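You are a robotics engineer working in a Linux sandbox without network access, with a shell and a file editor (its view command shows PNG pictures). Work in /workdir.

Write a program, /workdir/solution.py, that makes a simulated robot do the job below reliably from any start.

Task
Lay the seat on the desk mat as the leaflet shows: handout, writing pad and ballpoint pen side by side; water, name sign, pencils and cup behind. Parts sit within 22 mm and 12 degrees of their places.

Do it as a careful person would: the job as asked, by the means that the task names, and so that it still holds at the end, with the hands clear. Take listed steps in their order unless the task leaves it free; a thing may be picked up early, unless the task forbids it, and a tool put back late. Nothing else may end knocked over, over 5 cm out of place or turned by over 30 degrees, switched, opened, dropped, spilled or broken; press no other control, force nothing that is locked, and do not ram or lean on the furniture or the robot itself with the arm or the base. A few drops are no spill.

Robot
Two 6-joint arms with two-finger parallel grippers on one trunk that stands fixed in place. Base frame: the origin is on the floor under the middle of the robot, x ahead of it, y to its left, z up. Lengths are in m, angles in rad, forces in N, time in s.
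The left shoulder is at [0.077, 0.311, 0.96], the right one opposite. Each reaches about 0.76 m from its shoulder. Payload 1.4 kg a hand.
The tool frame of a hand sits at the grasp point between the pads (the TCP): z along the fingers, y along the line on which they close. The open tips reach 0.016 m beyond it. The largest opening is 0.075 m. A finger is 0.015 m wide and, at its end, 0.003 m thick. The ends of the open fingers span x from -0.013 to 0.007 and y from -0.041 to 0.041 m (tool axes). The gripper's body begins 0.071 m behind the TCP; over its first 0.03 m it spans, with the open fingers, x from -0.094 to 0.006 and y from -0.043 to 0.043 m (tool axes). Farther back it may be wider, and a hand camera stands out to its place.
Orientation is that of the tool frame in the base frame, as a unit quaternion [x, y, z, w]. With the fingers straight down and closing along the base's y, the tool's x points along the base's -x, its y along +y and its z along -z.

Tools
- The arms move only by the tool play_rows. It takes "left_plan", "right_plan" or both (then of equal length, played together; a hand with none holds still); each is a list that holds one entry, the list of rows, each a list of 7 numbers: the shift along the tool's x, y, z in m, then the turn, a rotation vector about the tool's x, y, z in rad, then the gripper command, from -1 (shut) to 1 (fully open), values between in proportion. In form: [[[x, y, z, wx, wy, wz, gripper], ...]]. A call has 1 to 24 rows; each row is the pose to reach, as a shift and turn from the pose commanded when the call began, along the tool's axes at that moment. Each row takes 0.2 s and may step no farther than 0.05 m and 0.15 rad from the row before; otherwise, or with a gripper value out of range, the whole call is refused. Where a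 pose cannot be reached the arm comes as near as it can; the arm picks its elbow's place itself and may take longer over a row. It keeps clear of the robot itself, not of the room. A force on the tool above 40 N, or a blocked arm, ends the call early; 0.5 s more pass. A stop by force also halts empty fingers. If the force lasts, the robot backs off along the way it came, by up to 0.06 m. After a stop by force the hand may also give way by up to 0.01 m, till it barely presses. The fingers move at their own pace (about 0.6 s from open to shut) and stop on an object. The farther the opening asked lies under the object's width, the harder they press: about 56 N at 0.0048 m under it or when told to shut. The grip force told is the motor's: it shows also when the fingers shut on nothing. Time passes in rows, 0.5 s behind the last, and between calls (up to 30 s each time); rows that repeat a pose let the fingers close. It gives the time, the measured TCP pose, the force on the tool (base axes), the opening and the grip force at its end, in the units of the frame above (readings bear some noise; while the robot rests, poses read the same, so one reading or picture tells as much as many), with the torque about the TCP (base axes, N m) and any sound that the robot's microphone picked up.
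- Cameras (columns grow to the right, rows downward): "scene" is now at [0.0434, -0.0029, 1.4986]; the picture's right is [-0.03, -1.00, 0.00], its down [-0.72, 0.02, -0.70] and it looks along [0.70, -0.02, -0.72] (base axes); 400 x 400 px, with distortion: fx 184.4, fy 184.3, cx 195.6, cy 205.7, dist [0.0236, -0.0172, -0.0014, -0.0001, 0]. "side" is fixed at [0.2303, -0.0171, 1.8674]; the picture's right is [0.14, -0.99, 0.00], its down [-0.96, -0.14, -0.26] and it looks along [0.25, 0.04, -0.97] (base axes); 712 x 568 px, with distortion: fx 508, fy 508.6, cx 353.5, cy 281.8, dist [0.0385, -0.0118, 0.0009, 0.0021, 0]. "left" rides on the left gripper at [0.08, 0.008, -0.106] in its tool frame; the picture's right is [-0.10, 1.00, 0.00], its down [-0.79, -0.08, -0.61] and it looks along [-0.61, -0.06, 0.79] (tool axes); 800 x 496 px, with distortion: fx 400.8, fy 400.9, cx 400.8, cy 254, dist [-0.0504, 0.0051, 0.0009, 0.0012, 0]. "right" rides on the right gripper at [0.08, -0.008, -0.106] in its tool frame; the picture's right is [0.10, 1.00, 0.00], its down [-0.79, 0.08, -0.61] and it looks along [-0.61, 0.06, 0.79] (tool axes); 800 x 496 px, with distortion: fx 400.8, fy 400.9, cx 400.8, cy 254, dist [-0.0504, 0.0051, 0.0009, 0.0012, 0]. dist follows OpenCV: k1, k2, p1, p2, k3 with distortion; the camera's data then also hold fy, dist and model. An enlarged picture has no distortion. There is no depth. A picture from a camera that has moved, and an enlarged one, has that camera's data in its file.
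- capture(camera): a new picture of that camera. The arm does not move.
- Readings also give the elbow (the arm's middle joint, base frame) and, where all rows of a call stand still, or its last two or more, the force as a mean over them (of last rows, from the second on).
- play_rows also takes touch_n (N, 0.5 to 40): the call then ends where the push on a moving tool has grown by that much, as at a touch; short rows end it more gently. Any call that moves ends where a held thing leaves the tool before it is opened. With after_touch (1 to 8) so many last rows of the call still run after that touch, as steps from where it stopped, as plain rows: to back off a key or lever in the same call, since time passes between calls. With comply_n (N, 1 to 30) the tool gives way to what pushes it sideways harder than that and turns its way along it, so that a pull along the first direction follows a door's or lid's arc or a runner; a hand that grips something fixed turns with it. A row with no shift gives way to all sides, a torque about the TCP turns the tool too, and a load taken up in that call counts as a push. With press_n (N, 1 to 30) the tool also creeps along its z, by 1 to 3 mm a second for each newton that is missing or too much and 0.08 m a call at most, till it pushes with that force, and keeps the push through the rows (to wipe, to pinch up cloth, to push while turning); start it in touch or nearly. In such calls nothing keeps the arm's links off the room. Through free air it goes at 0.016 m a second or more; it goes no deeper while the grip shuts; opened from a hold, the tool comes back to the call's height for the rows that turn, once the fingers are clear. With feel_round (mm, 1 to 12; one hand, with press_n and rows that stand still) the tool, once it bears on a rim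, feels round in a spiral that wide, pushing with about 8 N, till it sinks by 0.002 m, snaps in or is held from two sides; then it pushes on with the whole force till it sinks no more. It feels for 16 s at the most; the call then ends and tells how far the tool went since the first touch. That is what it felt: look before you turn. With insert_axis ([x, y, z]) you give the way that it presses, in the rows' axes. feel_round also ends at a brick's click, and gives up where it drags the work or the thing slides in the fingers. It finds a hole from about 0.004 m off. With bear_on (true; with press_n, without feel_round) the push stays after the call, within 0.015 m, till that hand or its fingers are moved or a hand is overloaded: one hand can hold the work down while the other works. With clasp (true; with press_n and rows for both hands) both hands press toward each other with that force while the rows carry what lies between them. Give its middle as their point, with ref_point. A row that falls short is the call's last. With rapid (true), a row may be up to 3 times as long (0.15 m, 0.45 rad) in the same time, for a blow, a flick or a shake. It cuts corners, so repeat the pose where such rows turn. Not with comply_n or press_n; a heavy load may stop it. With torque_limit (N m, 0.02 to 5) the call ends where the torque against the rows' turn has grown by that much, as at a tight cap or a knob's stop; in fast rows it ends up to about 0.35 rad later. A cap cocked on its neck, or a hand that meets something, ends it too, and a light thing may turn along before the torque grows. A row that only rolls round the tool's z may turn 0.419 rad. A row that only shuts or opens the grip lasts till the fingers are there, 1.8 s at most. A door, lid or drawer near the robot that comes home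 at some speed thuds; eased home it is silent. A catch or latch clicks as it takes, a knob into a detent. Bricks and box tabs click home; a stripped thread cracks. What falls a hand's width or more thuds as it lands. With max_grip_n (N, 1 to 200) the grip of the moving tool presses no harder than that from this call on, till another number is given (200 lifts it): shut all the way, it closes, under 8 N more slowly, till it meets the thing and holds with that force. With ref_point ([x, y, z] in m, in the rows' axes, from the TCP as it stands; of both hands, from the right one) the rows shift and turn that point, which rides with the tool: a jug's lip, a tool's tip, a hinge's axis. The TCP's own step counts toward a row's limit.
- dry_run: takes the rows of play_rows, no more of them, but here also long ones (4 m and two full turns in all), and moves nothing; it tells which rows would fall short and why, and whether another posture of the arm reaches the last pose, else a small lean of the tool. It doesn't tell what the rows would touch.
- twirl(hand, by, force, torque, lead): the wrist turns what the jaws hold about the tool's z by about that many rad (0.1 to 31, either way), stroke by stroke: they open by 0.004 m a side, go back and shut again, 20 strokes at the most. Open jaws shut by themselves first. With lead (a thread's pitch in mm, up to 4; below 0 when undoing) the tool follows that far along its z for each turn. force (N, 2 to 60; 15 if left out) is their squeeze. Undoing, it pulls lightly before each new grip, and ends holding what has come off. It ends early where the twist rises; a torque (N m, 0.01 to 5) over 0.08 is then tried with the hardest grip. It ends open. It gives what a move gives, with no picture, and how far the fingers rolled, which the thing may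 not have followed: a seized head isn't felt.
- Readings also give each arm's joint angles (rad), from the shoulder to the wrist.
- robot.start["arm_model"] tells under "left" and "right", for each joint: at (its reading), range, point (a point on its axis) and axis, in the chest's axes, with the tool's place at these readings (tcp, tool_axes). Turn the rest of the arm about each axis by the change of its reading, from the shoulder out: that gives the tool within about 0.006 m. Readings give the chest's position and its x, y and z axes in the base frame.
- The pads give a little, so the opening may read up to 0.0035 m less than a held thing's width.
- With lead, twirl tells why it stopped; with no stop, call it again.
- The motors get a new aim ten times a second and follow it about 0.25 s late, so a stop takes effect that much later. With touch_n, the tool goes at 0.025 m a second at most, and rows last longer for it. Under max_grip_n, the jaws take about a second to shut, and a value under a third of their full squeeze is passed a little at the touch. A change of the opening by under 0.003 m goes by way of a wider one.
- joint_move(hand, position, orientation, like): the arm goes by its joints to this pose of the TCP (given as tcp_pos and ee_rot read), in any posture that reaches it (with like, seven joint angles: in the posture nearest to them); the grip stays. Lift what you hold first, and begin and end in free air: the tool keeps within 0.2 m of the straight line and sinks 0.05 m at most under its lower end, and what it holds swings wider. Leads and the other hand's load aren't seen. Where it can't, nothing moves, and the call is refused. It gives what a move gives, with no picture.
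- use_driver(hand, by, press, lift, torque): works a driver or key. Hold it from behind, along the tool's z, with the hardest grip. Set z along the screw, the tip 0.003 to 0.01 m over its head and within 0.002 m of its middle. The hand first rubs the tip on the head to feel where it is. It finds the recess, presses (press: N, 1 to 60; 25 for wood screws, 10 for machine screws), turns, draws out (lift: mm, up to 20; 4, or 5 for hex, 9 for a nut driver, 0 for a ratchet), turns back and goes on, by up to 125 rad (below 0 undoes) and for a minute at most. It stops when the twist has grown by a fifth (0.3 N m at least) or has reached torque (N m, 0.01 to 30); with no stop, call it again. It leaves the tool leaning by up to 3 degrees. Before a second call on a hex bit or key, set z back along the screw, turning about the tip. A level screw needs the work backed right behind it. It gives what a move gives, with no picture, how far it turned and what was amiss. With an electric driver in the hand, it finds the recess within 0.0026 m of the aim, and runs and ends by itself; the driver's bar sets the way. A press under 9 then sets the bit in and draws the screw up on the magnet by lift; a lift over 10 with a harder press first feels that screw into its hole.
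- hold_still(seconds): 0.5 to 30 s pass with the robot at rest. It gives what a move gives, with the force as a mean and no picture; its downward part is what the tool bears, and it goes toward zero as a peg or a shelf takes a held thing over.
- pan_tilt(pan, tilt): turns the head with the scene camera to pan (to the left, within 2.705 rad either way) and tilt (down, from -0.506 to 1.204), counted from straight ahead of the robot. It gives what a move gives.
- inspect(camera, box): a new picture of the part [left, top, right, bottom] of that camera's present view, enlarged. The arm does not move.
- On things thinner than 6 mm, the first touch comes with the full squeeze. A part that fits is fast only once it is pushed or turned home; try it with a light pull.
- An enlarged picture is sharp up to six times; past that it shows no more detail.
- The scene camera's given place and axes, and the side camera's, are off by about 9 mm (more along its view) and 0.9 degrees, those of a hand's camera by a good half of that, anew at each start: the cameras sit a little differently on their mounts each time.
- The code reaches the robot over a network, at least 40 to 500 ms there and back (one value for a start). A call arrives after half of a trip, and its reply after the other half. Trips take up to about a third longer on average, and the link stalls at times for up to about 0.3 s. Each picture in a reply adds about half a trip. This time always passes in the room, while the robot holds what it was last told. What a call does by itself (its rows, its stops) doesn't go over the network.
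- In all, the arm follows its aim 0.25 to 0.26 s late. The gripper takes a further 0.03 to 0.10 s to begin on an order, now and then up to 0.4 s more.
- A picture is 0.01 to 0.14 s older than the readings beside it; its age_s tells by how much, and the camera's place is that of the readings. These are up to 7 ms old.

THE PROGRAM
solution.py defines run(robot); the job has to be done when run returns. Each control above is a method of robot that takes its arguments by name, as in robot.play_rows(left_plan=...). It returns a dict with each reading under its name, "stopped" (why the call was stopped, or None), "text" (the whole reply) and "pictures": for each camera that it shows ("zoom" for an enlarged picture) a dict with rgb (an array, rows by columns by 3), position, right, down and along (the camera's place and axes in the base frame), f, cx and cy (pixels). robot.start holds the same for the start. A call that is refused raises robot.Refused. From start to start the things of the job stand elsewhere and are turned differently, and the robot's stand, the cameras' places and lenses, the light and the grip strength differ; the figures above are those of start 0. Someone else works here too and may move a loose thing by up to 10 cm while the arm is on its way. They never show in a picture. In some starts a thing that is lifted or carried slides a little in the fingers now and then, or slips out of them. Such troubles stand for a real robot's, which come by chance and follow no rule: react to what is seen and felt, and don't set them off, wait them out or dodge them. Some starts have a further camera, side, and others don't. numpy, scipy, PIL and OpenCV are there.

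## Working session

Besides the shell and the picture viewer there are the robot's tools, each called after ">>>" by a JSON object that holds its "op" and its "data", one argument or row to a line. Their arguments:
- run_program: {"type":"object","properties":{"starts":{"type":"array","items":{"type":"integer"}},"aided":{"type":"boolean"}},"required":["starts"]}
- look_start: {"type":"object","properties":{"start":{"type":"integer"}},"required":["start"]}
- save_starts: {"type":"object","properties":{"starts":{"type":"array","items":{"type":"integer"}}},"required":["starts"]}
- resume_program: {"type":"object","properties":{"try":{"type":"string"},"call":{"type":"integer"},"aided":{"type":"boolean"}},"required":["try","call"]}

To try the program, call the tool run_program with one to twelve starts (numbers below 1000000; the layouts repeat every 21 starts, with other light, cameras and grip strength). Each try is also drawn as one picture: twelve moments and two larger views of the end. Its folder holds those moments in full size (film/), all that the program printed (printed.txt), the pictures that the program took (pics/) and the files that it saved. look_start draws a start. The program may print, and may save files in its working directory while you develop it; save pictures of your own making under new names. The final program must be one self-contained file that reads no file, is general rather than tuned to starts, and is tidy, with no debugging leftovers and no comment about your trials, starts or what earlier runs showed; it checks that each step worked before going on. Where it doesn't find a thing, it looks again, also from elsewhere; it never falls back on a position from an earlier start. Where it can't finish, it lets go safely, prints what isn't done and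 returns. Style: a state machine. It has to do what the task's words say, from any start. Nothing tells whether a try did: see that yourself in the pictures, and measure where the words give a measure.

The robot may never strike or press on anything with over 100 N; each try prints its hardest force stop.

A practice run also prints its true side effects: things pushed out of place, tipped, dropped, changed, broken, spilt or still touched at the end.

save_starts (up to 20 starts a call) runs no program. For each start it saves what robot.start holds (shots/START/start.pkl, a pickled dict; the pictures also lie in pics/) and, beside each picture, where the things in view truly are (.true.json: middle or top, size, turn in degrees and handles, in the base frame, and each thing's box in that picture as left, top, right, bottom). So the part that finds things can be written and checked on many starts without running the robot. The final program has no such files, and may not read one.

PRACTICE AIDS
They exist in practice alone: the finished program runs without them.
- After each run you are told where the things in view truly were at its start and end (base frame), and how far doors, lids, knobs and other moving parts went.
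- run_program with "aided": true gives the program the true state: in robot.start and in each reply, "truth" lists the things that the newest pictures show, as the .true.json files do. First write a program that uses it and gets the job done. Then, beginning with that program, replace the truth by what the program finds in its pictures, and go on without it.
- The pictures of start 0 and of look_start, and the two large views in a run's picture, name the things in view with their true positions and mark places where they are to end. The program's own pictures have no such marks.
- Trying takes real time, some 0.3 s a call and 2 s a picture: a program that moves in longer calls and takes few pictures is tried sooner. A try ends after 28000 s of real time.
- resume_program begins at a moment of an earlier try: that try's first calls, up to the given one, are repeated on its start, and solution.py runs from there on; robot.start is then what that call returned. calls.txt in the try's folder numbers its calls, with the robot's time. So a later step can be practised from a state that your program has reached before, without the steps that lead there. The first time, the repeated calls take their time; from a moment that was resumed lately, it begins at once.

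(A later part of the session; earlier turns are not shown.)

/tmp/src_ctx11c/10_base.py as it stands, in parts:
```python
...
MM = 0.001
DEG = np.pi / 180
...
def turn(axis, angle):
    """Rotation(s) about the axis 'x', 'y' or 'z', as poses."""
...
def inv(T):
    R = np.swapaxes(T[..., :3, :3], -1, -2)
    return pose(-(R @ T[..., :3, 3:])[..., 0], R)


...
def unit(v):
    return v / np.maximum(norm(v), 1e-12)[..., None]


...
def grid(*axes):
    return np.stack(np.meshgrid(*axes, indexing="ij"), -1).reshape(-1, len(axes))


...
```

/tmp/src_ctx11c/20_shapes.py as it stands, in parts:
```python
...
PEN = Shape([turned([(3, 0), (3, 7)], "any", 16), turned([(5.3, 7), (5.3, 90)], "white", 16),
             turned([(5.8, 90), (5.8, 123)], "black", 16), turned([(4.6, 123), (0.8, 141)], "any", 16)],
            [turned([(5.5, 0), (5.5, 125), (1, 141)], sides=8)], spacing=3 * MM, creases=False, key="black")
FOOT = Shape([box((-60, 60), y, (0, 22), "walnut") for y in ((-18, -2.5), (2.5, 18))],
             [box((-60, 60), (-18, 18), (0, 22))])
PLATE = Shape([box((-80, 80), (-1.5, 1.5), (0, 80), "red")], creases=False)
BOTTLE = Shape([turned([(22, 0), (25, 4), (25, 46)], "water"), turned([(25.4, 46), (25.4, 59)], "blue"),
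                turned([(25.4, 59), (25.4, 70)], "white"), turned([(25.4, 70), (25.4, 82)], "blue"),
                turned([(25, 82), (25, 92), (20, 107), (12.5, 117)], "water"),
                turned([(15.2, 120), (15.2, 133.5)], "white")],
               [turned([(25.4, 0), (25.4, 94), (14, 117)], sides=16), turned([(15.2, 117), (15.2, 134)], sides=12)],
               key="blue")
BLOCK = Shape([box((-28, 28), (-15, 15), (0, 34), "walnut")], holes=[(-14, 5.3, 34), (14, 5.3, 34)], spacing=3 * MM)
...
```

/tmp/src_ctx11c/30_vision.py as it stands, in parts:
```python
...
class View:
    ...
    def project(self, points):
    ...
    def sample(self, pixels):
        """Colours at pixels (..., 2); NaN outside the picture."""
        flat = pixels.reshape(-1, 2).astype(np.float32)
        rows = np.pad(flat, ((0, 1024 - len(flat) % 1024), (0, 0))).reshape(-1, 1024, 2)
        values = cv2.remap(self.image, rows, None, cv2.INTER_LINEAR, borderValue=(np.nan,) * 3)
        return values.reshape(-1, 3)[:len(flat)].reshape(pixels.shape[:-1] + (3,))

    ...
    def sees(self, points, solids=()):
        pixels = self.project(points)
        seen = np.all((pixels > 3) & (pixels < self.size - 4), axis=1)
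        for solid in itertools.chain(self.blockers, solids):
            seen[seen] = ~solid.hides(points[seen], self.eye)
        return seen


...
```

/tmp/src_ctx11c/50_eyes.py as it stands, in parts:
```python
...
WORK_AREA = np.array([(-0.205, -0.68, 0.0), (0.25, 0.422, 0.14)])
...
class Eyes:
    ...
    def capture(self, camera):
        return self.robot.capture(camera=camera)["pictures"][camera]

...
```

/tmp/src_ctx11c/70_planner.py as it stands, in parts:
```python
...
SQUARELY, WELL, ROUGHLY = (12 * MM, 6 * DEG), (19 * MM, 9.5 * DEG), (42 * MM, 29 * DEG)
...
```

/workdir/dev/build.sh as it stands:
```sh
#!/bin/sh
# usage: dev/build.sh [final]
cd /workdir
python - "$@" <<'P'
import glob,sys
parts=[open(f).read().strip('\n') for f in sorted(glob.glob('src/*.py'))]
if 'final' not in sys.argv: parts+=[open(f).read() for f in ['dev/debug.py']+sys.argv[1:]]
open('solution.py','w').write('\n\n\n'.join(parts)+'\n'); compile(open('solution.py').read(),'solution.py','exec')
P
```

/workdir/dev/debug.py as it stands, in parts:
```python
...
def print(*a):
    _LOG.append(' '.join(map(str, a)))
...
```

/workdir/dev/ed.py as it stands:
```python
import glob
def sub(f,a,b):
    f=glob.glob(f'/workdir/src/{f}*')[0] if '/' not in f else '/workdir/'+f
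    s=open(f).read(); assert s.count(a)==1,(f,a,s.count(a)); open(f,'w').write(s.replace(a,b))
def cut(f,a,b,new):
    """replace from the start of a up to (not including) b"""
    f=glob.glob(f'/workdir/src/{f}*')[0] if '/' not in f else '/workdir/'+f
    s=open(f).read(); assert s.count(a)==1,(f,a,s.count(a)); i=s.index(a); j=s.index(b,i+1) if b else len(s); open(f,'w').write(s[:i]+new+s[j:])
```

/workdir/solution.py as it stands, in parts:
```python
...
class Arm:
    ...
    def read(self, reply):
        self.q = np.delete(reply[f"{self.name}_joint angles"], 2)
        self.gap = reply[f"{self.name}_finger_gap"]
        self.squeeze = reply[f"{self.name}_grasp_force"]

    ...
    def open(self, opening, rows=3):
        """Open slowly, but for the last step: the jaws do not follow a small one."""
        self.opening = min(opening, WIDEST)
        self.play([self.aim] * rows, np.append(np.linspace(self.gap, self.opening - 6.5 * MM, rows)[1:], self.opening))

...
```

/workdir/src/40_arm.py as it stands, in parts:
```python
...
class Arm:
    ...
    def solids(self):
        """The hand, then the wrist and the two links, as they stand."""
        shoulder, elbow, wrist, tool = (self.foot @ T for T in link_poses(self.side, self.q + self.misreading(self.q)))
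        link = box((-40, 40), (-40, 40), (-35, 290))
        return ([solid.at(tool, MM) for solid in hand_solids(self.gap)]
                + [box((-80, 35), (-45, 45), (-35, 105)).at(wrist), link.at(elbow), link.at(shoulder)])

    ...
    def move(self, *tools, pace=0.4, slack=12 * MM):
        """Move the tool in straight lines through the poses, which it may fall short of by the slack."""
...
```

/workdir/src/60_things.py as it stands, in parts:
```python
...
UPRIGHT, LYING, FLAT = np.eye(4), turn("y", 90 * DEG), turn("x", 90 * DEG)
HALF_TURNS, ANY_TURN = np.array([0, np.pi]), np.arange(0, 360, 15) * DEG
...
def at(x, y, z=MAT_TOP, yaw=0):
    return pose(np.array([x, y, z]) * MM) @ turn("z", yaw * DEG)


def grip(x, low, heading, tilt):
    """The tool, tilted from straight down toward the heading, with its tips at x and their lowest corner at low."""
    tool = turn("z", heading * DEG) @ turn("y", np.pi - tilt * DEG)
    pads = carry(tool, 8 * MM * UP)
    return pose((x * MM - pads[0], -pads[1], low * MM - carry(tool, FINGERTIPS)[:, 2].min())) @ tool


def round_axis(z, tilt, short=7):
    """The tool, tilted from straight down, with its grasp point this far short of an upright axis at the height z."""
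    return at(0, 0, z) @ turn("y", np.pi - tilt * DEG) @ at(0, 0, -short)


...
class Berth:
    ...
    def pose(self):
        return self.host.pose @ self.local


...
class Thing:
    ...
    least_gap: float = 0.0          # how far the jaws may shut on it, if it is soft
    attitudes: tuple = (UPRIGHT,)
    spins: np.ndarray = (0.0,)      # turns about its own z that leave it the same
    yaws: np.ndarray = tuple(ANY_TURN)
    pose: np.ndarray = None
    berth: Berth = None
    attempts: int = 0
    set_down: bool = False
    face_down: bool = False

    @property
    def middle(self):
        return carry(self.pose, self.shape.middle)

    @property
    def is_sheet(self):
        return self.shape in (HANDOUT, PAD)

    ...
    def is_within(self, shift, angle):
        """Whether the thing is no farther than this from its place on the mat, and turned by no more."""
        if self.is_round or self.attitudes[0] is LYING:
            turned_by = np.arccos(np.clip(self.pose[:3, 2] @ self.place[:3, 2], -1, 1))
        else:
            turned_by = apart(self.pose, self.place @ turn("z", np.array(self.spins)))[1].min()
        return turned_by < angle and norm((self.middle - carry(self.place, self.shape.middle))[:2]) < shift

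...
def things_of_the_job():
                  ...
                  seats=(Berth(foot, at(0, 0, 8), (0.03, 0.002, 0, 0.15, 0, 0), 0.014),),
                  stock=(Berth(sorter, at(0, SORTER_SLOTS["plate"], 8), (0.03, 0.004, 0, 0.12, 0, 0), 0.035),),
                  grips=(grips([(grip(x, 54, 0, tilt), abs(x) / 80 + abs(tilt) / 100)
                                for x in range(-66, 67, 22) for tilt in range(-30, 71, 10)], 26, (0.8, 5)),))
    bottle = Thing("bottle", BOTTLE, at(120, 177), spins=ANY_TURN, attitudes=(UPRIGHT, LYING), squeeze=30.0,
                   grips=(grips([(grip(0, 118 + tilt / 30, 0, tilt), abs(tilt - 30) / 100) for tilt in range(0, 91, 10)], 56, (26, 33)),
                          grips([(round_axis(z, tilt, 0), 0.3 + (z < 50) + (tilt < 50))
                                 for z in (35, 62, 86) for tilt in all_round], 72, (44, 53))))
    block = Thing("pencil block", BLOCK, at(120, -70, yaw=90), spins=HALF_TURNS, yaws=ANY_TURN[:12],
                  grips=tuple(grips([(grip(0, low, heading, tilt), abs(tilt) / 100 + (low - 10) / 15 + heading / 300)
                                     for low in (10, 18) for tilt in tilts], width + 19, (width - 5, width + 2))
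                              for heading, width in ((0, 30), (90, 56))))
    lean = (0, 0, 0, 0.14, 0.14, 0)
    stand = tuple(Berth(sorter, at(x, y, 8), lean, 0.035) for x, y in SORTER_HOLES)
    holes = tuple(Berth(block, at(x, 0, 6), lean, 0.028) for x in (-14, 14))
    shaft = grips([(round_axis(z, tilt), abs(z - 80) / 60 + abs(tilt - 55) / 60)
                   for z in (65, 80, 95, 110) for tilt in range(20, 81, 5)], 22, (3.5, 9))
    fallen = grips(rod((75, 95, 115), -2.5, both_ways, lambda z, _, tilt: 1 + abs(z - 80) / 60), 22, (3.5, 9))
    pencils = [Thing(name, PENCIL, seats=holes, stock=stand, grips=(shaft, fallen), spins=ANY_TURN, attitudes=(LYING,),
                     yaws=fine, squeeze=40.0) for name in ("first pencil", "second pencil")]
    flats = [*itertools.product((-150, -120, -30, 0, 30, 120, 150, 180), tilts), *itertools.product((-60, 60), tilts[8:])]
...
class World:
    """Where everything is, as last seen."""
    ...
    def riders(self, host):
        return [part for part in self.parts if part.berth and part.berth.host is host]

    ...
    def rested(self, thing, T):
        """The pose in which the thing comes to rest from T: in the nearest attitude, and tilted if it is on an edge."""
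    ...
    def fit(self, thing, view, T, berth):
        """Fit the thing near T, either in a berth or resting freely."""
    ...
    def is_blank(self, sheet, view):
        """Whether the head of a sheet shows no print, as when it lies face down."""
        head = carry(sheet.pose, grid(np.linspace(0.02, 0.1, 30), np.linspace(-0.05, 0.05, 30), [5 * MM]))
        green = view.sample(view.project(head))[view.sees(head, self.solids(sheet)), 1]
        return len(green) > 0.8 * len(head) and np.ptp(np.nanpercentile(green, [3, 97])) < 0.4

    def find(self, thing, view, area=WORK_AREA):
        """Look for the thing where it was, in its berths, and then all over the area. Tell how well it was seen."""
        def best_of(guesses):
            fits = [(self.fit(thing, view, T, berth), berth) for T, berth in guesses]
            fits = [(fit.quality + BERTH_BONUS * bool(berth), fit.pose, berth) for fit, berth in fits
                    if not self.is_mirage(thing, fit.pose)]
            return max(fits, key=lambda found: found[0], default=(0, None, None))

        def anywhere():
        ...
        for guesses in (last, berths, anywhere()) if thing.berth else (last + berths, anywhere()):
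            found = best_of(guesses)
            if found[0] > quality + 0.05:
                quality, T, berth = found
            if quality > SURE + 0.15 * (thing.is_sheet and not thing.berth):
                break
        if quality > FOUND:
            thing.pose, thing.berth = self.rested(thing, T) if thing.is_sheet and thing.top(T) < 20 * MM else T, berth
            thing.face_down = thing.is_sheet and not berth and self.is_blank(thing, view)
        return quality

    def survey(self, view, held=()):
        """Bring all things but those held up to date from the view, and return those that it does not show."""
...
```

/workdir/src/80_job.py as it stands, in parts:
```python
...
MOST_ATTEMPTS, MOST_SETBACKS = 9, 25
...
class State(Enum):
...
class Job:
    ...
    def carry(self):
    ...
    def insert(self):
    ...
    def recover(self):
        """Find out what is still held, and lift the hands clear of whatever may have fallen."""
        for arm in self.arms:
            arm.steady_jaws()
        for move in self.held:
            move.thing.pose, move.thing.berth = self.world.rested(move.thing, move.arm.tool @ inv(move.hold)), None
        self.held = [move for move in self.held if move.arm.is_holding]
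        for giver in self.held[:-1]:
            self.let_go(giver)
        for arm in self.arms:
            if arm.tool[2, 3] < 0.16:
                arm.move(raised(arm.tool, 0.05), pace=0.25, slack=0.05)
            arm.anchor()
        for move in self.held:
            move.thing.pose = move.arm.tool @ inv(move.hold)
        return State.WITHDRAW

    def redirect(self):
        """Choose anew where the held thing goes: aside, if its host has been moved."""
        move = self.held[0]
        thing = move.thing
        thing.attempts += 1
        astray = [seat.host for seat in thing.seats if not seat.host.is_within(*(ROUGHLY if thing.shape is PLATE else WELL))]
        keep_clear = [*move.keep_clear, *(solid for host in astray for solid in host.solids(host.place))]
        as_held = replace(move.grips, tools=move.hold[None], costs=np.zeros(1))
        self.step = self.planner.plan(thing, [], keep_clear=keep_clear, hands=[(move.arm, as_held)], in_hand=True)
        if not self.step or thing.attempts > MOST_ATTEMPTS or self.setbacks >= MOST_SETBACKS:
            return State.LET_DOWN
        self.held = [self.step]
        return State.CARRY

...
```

View /tmp/c.png

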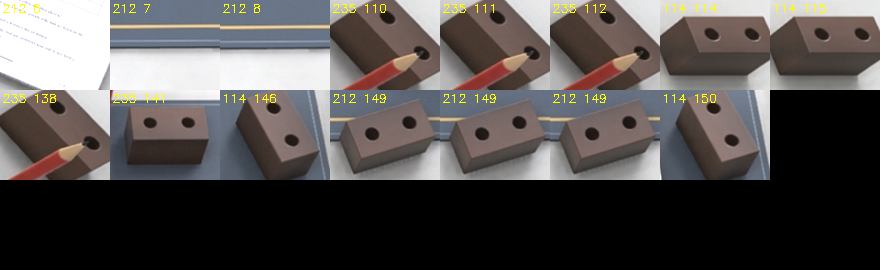

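```bash
cd /workdir && python - <<'E'
import sys; sys.path.insert(0,'dev')
from ed import *
sub('60','''    block = Thing("pencil block", BLOCK, at(120, -70, yaw=90), spins=HALF_TURNS, yaws=ANY_TURN[:12],
                  grips=tuple(grips([(grip(0, low, heading, tilt), abs(tilt) / 100 + (low - 10) / 15 + heading / 300)
                                     for low in (10, 18) for tilt in tilts], width + 19, (width - 5, width + 2))
                              for heading, width in ((0, 30), (90, 56))))
''','''    from_above = [grips([(grip(0, low, heading, tilt), abs(tilt) / 100 + (low - 10) / 15 + heading / 300)
                         for low in (10, 18) for tilt in tilts], width + 19, (width - 5, width + 2))
                  for heading, width in ((0, 30), (90, 56))]
    rolling = grips([(turn("z", 90 * DEG) @ round_axis(17, tilt, 9), 10) for tilt in range(-60, 151, 10)], 75, (51, 58))
    block = Thing("pencil block", BLOCK, at(120, -70, yaw=90), spins=HALF_TURNS, yaws=ANY_TURN[:12], grips=(*from_above, rolling))
''')
sub('60','''    face_down: bool = False
''','''    has_fallen: bool = False
    face_down: bool = False
''')
sub('60','''    def find(self, thing, view, area=WORK_AREA):''','''    def find_holes(self, block, view):
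        """Roll a fallen block's pose so that its holes are where they are seen, or else on a side that is not seen."""
        row = grid([-24, -14, 0, 14, 24], [0], [34]) * MM       # wood, hole, wood, hole, wood
        patches = grid(range(-3, 4), range(-6, 7, 2), [0])[:, None, None] + grid([-1.5, 0, 1.5], [-2, 0, 2], [0])

        def evidence(T):
            if T[:3, 2] @ unit(view.eye - block.middle) < 0.2 or not view.sees(carry(T, row), self.solids(block)).all():
                return 0.2 + 0.02 * T[:3, 2] @ block.pose[:3, 2]
            brightness = view.sample(view.project(carry(T, row[:, None] + patches * MM))).mean((2, 3))
            return np.nanmax(np.min(np.diff(brightness) * [-1, 1, -1, 1], 1))

        block.attitudes = (UPRIGHT, FLAT)
        rolls = block.pose @ pose(BLOCK.middle) @ turn("x", ANY_TURN[::6]) @ pose(-BLOCK.middle)
        likeliest = max((self.rested(block, T) for T in rolls if T[2, 2] > -0.5), key=evidence)
        block.pose = self.fit(block, view, likeliest, None).pose

    def find(self, thing, view, area=WORK_AREA):''')
sub('60','''            thing.face_down = thing.is_sheet and not berth and self.is_blank(thing, view)
''','''            thing.face_down = thing.is_sheet and not berth and self.is_blank(thing, view)
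            if thing.shape is BLOCK and thing.has_fallen and not self.riders(thing):
                self.find_holes(thing, view)
''')
sub('80','''            move.thing.pose, move.thing.berth = self.world.rested(move.thing, move.arm.tool @ inv(move.hold)), None
''','''            move.thing.pose, move.thing.berth = self.world.rested(move.thing, move.arm.tool @ inv(move.hold)), None
            move.thing.has_fallen |= not move.arm.is_holding
''')
sub('80','''        """Choose anew where the held thing goes: aside, if its host has been moved."""''','''        """Choose anew where the held thing goes: aside, if its host has been moved or it has failed too often."""''')
sub('80','''        astray = [seat.host for seat in thing.seats if not seat.host.is_within(*(ROUGHLY if thing.shape is PLATE else WELL))]
        keep_clear = [*move.keep_clear, *(solid for host in astray for solid in host.solids(host.place))]
''','''        limits = ROUGHLY if thing.shape is PLATE else WELL
        is_vain = thing.attempts > MOST_ATTEMPTS // 2 or self.setbacks >= MOST_SETBACKS
        barred = [seat.host for seat in thing.seats if is_vain or not seat.host.is_within(*limits)]
        keep_clear = [*move.keep_clear, *(solid for host in barred for solid in host.solids(host.place))]
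''')
sub('80','''        if not self.step or thing.attempts > MOST_ATTEMPTS or self.setbacks >= MOST_SETBACKS:
            return State.LET_DOWN''','''        if not self.step or thing.attempts > MOST_ATTEMPTS + 2 or self.setbacks > MOST_SETBACKS:
            return State.LET_DOWN''')
E
sh dev/build.sh final; ls /tmp/fits/051_start304 | grep survey | tr '\n' ' '; cat dev/w1.py | head -30; grep -n "^MOVE_COST\|MOVE_COST.*=" src/70_planner.py | head -2; cat dev/debug.py | head -60
```

```text
0024_001_survey.pkl """w1.py RUN/call ... : whole survey view at or after that call, with the believed middles"""
from lib import *
ims=[]; Wd=int(os.environ.get('W',750))
for a in sys.argv[1:]:
    run,c=a.split('/'); f=[f for f in sorted(glob.glob(f'/tmp/fits/*{run}/*survey.pkl')) if int(os.path.basename(f)[:4])>=int(c)][0]
    r=next(fits('*'+run,os.path.basename(f)[:-4])); v=r.views[0]; U=v.project(grid(*WORK_AREA.T)); lo=np.maximum(U.min(0),0).astype(int); hi=np.minimum(U.max(0),v.size).astype(int)
    im=whole(v,v.size[0])[lo[1]:hi[1],lo[0]:hi[0]]; ims.append(label(cv2.resize(im,(Wd,Wd*4//10),interpolation=cv2.INTER_AREA),run+' '+r.name))
sheet(ims,n=min(len(ims),1500//Wd))
11:MOVE_COST, BLOCKER_COST = 4.0, 7.0
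# ---- development only
import pickle as _pickle, time as _time, traceback as _tb
np.set_printoptions(suppress=True, linewidth=200, precision=1)
class _Recorder:
    def __init__(s, robot):
        s.r, s.Refused, s.start, s.log, s.t = robot, robot.Refused, robot.start, [], 0
        s.keep('start', {}, robot.start)
    def keep(s, name, kw, reply):
        if isinstance(reply, dict):
            s.t = reply.get('time', s.t)
            reply = dict(reply, pictures={k: {a: b for a, b in p.items() if a != 'rgb'} for k, p in reply.get('pictures', {}).items()})
        s.log.append((name, kw, reply))
    def __getattr__(s, name):
        def call(**kw):
            try: reply = getattr(s.r, name)(**kw)
            except s.Refused as e:
                s.keep(name, kw, str(e)); raise
            s.keep(name, kw, reply); return reply
        return call
_R = [None]
_LOG = []
import builtins as _b
def print(*a):
    _LOG.append(' '.join(map(str, a)))
def _mm(T): return (to_twist(T) * [1e3, 1e3, 1e3, 57.3, 57.3, 57.3]).round(1)
def _desc(T): return f'h{np.degrees(np.arctan2(-T[0,1],T[1,1])):.0f}t{np.degrees(np.arccos(-T[2,2])):.0f}'
def _wrap(state):
    name = state.name.lower(); f = getattr(Job, name)
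    def g(self):
        m = self.step; x = ''
        if name == 'push': x = f'{m.thing.name} {m.arm.name} {_desc(m.start)} {(m.start[:3,3]*1e3).round()}>{(m.end[:3,3]*1e3).round()} from {_mm(m.thing.pose)}'
        if name == 'carry': x = f'gap {m.arm.gap*1e3:.1f}'
        if name == 'search': x = ' '.join(t.name for t in self.wanted)
        if name == 'pick': x = f'{m.thing.name} {m.arm.name} {_desc(m.start.pose@m.hold)}>{_desc(m.end.pose@m.hold)} {m.end.kind.name} {(m.start.pose[:3,3]*1e3).round()}>{(m.end.pose[:3,3]*1e3).round()}'
        if name == 'choose':
            x = ' '.join('unseen:' + t.name for t in self.unseen)
            if isinstance(m, Move) and m.thing.pose is not None: x += f' off {((m.thing.middle - carry(tipped_up(m.end.pose, -LAY_ANGLE) if m.thing.is_sheet else m.end.pose, m.thing.shape.middle)) * 1e3).round()} {bool(m.thing.berth)}'
        if x or name not in ('look', 'choose', 'withdraw'): print(f'#{len(_R[0].log)} t{_R[0].t:.0f} {name} {x}')
        return f(self)
    setattr(Job, name, g)
for _s in State:
    if _s is not State.DONE: _wrap(_s)
_SHAPES = {id(v): k for k, v in list(globals().items()) if isinstance(v, Shape)}
_HOOK = [None]
def _logged(f):
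    def _fit(shape, T, views, others, frame, search, sigma):
        fit = f(shape, T, views, others, frame, search, sigma)
        who = _tb.extract_stack(limit=2)[0].name
        who = who.replace('<genexpr>', 'sight')
        if who not in ('fit', 'locate_camera', 'fit_in_hand'):
            print(f'  #{len(_R[0].log)} {who} {_SHAPES.get(id(shape))} {fit.edges*100:.0f}/{fit.colour*100:.0f}/{fit.seen*100:.0f}', *_mm(inv(frame) @ fit.pose @ inv(T) @ frame).round().astype(int))
            if _HOOK[0]: _HOOK[0](who, shape, T, views, others, frame, search, sigma, fit)
        return fit
    return _fit
fit_shape, fit_in_hand = _logged(fit_shape), _logged(fit_in_hand)
_lag = Arm.lag.fget
def _l(self):
    print('   lag', _tb.extract_stack(limit=2)[0].name, *((self.tool - self.tool_at(self.aim))[:3, 3] * 1e3).round(1)); return _lag(self)
Arm.lag = property(_l)
_update = Calibration.update
```

```bash
cd /workdir && pkill -f rp.py; cat > dev/x_fallen.py <<'E'
_wi = World.__init__
def _wi2(self):
    _wi(self)
    for p in self.parts:
        if p.shape is BLOCK: p.has_fallen = True
        if p.shape in (FOOT, BOTTLE, PEN): p.set_down = True
World.__init__ = _wi2
E
cat >> dev/debug.py <<'E'
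_fh = World.find_holes
def _fh2(self, block, view):
    a = block.pose; _fh(self, block, view); print('  holes', a[:3, 2], '>', block.pose[:3, 2], block.middle * 1e3)
World.find_holes = _fh2
E
sh dev/build.sh dev/x_fallen.py; sed -n 420,440p runs/051_start304/calls.txt | awk '{printf "%s:%s ", $1, $4}'
```

```text
420:hold_still 421:joint_move 422:play_rows 423:joint_move 424:play_rows 425:inspect 426:inspect 427:inspect 428:inspect 429:inspect 430:inspect 431:inspect 432:inspect 433:inspect 434:inspect 435:inspect 436:inspect 437:play_rows 438:hold_still 439:capture 440:play_rows 
```

>>> {"op": "resume_program", "data": {
  "try": "051_start304",
  "call": 430
}}

```text
start 304: the program crashed; ended at 646 s after 0 calls; force stops 0; side effects: none; picture: runs/052_start304/film.png
truly, at the start (base frame, m): handout booklet middle [0.483, -0.181, 0.832], turned 96.0 degrees; blank writing pad middle [0.482, -0.226, 0.832], turned 98.0 degrees; ballpoint pen middle [0.623, 0.439, 0.77], turned 91.0 degrees; sign foot middle [0.721, 0.152, 0.764], turned 94.0 degrees; name plate middle [0.482, -0.271, 0.798], turned -1.0 degrees; sealed water bottle middle [0.742, -0.042, 0.818], turned 55.0 degrees; pencil block middle [0.433, -0.462, 0.767], turned 66.0 degrees; pencil middle [0.389, -0.33, 0.831], turned -91.0 degrees; pencil middle [0.425, -0.33, 0.831], turned -91.0 degrees; cup holder middle [0.404, 0.273, 0.771], turned 83.0 degrees; guest cup middle [0.419, 0.393, 0.793], turned -89.0 degrees; paper sorter middle [0.482, -0.261, 0.771], turned -91.0 degrees; serving board middle [0.544, 0.396, 0.758], turned -89.0 degrees; desk mat middle [0.555, 0.075, 0.751], turned -90.0 degrees
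truly, at the end (base frame, m): handout booklet middle [0.518, 0.189, 0.755], turned -91.0 degrees; blank writing pad middle [0.518, 0.016, 0.756], turned -90.0 degrees; ballpoint pen middle [0.512, -0.099, 0.76], turned 90.0 degrees; sign foot middle [0.687, 0.134, 0.764], turned 93.0 degrees; name plate middle [0.686, 0.133, 0.801], turned 93.0 degrees; sealed water bottle middle [0.684, 0.251, 0.82], turned 100.0 degrees; pencil block middle [0.539, -0.458, 0.765], turned 72.0 degrees; pencil middle [0.389, -0.33, 0.831], turned -91.0 degrees; pencil middle [0.425, -0.33, 0.831], turned -91.0 degrees; cup holder middle [0.615, -0.483, 0.769], turned -83.0 degrees; guest cup middle [0.419, 0.393, 0.793], turned -89.0 degrees
truly, parts that move: head chair seat turns from 0 (shut) to 90 (open) degrees: 0 at the start, 0 to 0 on the way, 0 at the end
Traceback (most recent call last):
  File "solution.py", line 2463, in run
    _R[0] = _Recorder(robot); _R.append(Job(_R[0]))
                                        ~~~^^^^^^^
  File "solution.py", line 2017, in __init__
    self.arms = [Arm(robot, name) for name in ("left", "right")]
                 ~~~^^^^^^^^^^^^^
  File "solution.py", line 714, in __init__
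    self.mount = inv(self.tool) @ stated_camera(robot.start["pictures"][name])
                                                ~~~~~~~~~~~~~~~~~~~~~~~^^^^^^
KeyError: 'left'
```

```bash
cd /workdir && sh dev/build.sh final; grep -v "fit_freely\|sight\|lag\|calib" runs/052*/log.txt | cut -c1-170 | head -60
```

```text
grep: runs/052*/log.txt: No such file or directory
```

```bash
cd /workdir && ls dev | tr '\n' ' '; tail -32 dev/debug.py | head -28; cat >> dev/x_fallen.py <<'E'
_run0 = run
def run(robot):
    start = dict(robot.hold_still(seconds=0.5)); start['pictures'] = {c: robot.capture(camera=c)['pictures'][c] for c in ('left', 'right', 'scene')}
    robot.start = start
    _run0(robot)
E
sh dev/build.sh dev/x_fallen.py; grep -n "robot.start" src/*.py
```

```text
build.sh c1.py c2.py cal.pkl cat.py cfg.py ch.py cup_cycles.py cupx.py dbg.py debug.py e1.py e2.py ed.py f1.py f2.py g1.py g10.py g2.py g3.py g4.py g5.py g6.py g7.py g8.py g9.py h1.py h3.py h4.py k0.py lg.sh lib.py m1.py n1.py p1.py p2.py p3.py p4.py pall.sh pr.pkl pstat.py q1.py q2.py q3.py q4.py r1.py r2.py r3.py r9.py raw.py rp.py rpa.sh s1.py s2.py s3.py s4.py sb.sh sg1010.pkl sg112.pkl sg4.pkl slip.py t1.py t2.py t3.py t4.py t5.py t6.py t7.py t8.py tl.py v1.py v10.py v11.py v12.py v2.py v3.py v4.py v5.py v6.py v7.py v8.py v9.py w1.py x1.py x2.py x3.py x_fallen.py         fit = f(shape, T, views, others, frame, search, sigma)
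        who = _tb.extract_stack(limit=2)[0].name
        who = who.replace('<genexpr>', 'sight')
        if who not in ('fit', 'locate_camera', 'fit_in_hand'):
            print(f'  #{len(_R[0].log)} {who} {_SHAPES.get(id(shape))} {fit.edges*100:.0f}/{fit.colour*100:.0f}/{fit.seen*100:.0f}', *_mm(inv(frame) @ fit.pose @ inv(T) @ frame).round().astype(int))
            if _HOOK[0]: _HOOK[0](who, shape, T, views, others, frame, search, sigma, fit)
        return fit
    return _fit
fit_shape, fit_in_hand = _logged(fit_shape), _logged(fit_in_hand)
_lag = Arm.lag.fget
def _l(self):
    print('   lag', _tb.extract_stack(limit=2)[0].name, *((self.tool - self.tool_at(self.aim))[:3, 3] * 1e3).round(1)); return _lag(self)
Arm.lag = property(_l)
_update = Calibration.update
def _u(self):
    n = _update(self)
    if _tb.extract_stack(limit=2)[0].name == 'is_sound': print('   agree', n, 'of', len(self.sightings), self.arm.offset * 1e3)
    return n
Calibration.update = _u
def run(robot):
    _R[0] = _Recorder(robot); _R.append(Job(_R[0]))
    try: _R[1].run()
    except Exception: print(_tb.format_exc())
    finally:
        if type(robot).__name__ != 'Replay': 
            _pickle.dump(_R[0].log, open('record.pkl', 'wb')); open('log.txt', 'w').write('\n'.join(_LOG) + '\n')
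            _b.print(sum(' recover' in l for l in _LOG), 'setbacks;', _LOG[-1][-200:])
        else: _b.print('\n'.join(_LOG))
src/40_arm.py:95:        self.read(robot.start)
src/40_arm.py:97:        self.mount = inv(self.tool) @ stated_camera(robot.start["pictures"][name])
src/50_eyes.py:78:            lens = View(self.robot.start["pictures"][arm.name], arm.tool @ arm.mount)
```

>>> {"op": "resume_program", "data": {
  "try": "051_start304",
  "call": 430
}}

```text
start 304: the program ran to its end; ended at 1230 s after 388 calls; force stops 0; side effects: none; picture: runs/053_start304/film.png
truly, at the start (base frame, m): handout booklet middle [0.483, -0.181, 0.832], turned 96.0 degrees; blank writing pad middle [0.482, -0.226, 0.832], turned 98.0 degrees; ballpoint pen middle [0.623, 0.439, 0.77], turned 91.0 degrees; sign foot middle [0.721, 0.152, 0.764], turned 94.0 degrees; name plate middle [0.482, -0.271, 0.798], turned -1.0 degrees; sealed water bottle middle [0.742, -0.042, 0.818], turned 55.0 degrees; pencil block middle [0.433, -0.462, 0.767], turned 66.0 degrees; pencil middle [0.389, -0.33, 0.831], turned -91.0 degrees; pencil middle [0.425, -0.33, 0.831], turned -91.0 degrees; cup holder middle [0.404, 0.273, 0.771], turned 83.0 degrees; guest cup middle [0.419, 0.393, 0.793], turned -89.0 degrees; paper sorter middle [0.482, -0.261, 0.771], turned -91.0 degrees; serving board middle [0.544, 0.396, 0.758], turned -89.0 degrees; desk mat middle [0.555, 0.075, 0.751], turned -90.0 degrees
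truly, at the end (base frame, m): handout booklet middle [0.518, 0.189, 0.755], turned -91.0 degrees; blank writing pad middle [0.518, 0.016, 0.756], turned -90.0 degrees; ballpoint pen middle [0.512, -0.099, 0.76], turned 90.0 degrees; sign foot middle [0.687, 0.134, 0.764], turned 93.0 degrees; name plate middle [0.686, 0.133, 0.801], turned 93.0 degrees; sealed water bottle middle [0.684, 0.251, 0.82], turned 100.0 degrees; pencil block middle [0.673, 0.009, 0.77], turned 91.0 degrees; pencil middle [0.674, -0.001, 0.832], turned -103.0 degrees; pencil middle [0.672, 0.024, 0.832], turned 17.0 degrees; cup holder middle [0.669, -0.087, 0.771], turned -91.0 degrees; guest cup middle [0.671, -0.073, 0.795], turned -171.0 degrees
0 setbacks; The seat is laid.
```

```bash
cd /workdir && sh dev/build.sh final; grep -v "fit_freely\|lag\|calib" runs/053*/log.txt | cut -c1-170 | head -50
```

```text
#1 t647 set_up 
  holes [-0. -0.  1.] > [ 0.9 -0.3  0. ] [ -15.6 -534.2   15. ]
  #29 sight_fingertips None 100/94/100 3 -2 -1 0 0 0
   agree 9 of 9 [  5.7   0.4  11.5  -0.8   5.3 101.7]
  #61 sight_fingertips None 100/94/100 4 0 -2 0 0 0
   agree 8 of 8 [-3.8  8.   3.4 26.2 37.9 43.6]
  holes [ 0.9 -0.3  0. ] > [ 0.9 -0.3  0. ] [ -15.6 -534.2   15. ]
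#98 t793 choose unseen:sign foot
#98 t793 search sign foot
  holes [ 0.9 -0.3  0. ] > [ 0.9 -0.3  0. ] [ -15.6 -534.2   15. ]
  holes [ 0.9 -0.3  0. ] > [ 0.9 -0.3  0. ] [ -15.6 -534.2   15. ]
#130 t829 pick pencil block right h-18t10>h60t10 ASIDE [ -32. -529.   15.]>[-119. -615.   15.]
  #133 sight BLOCK 85/95/100 -5 -3 0 0 0 0
  #133 sight BLOCK 100/95/100 -5 -3 -2 0 0 0
#138 t868 carry gap 55.7
  #141 fit_held BLOCK 98/92/80 -1 0 -4 0 1 0
#141 t873 set_down 
  holes [ 0.5  0.9 -0. ] > [ 0.5  0.9 -0. ] [-105.8 -596.9   15. ]
#158 t885 choose  off [ 4.  3. -0.] False
#158 t885 pick pencil block right h59t35>h-0t55 PLACE [-115. -611.   15.]>[120. -70.   3.]
  #161 sight BLOCK 100/95/100 5 -7 0 0 0 0
  #161 sight BLOCK 100/95/100 6 -7 -2 0 0 0
#166 t912 carry gap 55.3
  #169 fit_held BLOCK 100/94/100 3 0 -1 0 -2 0
#169 t919 set_down 
  holes [ 0. -0.  1.] > [ 0. -0.  1.] [118.5 -65.9  20. ]
#186 t932 choose  off [-1.  4. -0.] False
#186 t932 pick first pencil right h-76t60>h32t60 PLACE [-130. -406.    8.]>[118. -52.   9.]
  #189 sight PENCIL 94/92/57 -7 -2 0 0 0 0
  #189 sight PENCIL 96/92/60 -7 4 10 0 0 0
#194 t955 carry gap 5.9
#195 t961 insert 
  #205 sight BLOCK 0/0/0 0 0 0 0 0 0
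  #205 sight BLOCK 0/0/0 0 0 0 0 0 0
  #205 sight BLOCK 99/82/98 0 0 0 0 0 0
  #205 sight BLOCK 99/83/98 0 -3 13 0 0 0
  #205 sight BLOCK 97/85/98 0 1 0 0 0 0
  #205 sight BLOCK 100/86/98 0 -2 6 0 0 0
  #205 sight BLOCK 93/81/93 2 0 0 0 0 0
  #205 sight BLOCK 98/80/93 2 -1 2 0 0 0
  #205 fit_held PENCIL 98/84/79 -4 0 1 0 -1 1
  #214 sight BLOCK 0/0/0 0 0 0 0 0 0
  #214 sight BLOCK 0/0/0 0 0 0 0 0 0
  #214 sight BLOCK 100/81/95 0 0 0 0 0 0
  #214 sight BLOCK 100/82/95 0 -1 5 0 0 0
  #214 sight BLOCK 94/83/94 1 0 0 0 0 0
  #214 sight BLOCK 88/81/94 1 -3 6 0 0 0
  #214 sight BLOCK 96/87/98 -1 0 0 0 0 0
  #214 sight BLOCK 100/89/98 -1 -1 5 0 0 0
  #214 fit_held PENCIL 99/80/83 -1 0 0 0 0 0
```

```bash
cd /workdir && sh dev/build.sh final && wc -l solution.py && python -c "import ast;ast.parse(open('solution.py').read())" && grep -n "open(\|pickle\|truth\|record" solution.py | head
```

```text
2394 solution.py
831:    def open(self, opening, rows=3):
2156:        move.arm.open(max(move.release, move.arm.gap + 5 * MM, opening))
2179:        arm.open(WIDEST)
2188:                arm.open(WIDEST, rows=5)
2293:        arm.open(WIDEST, rows=8)
```

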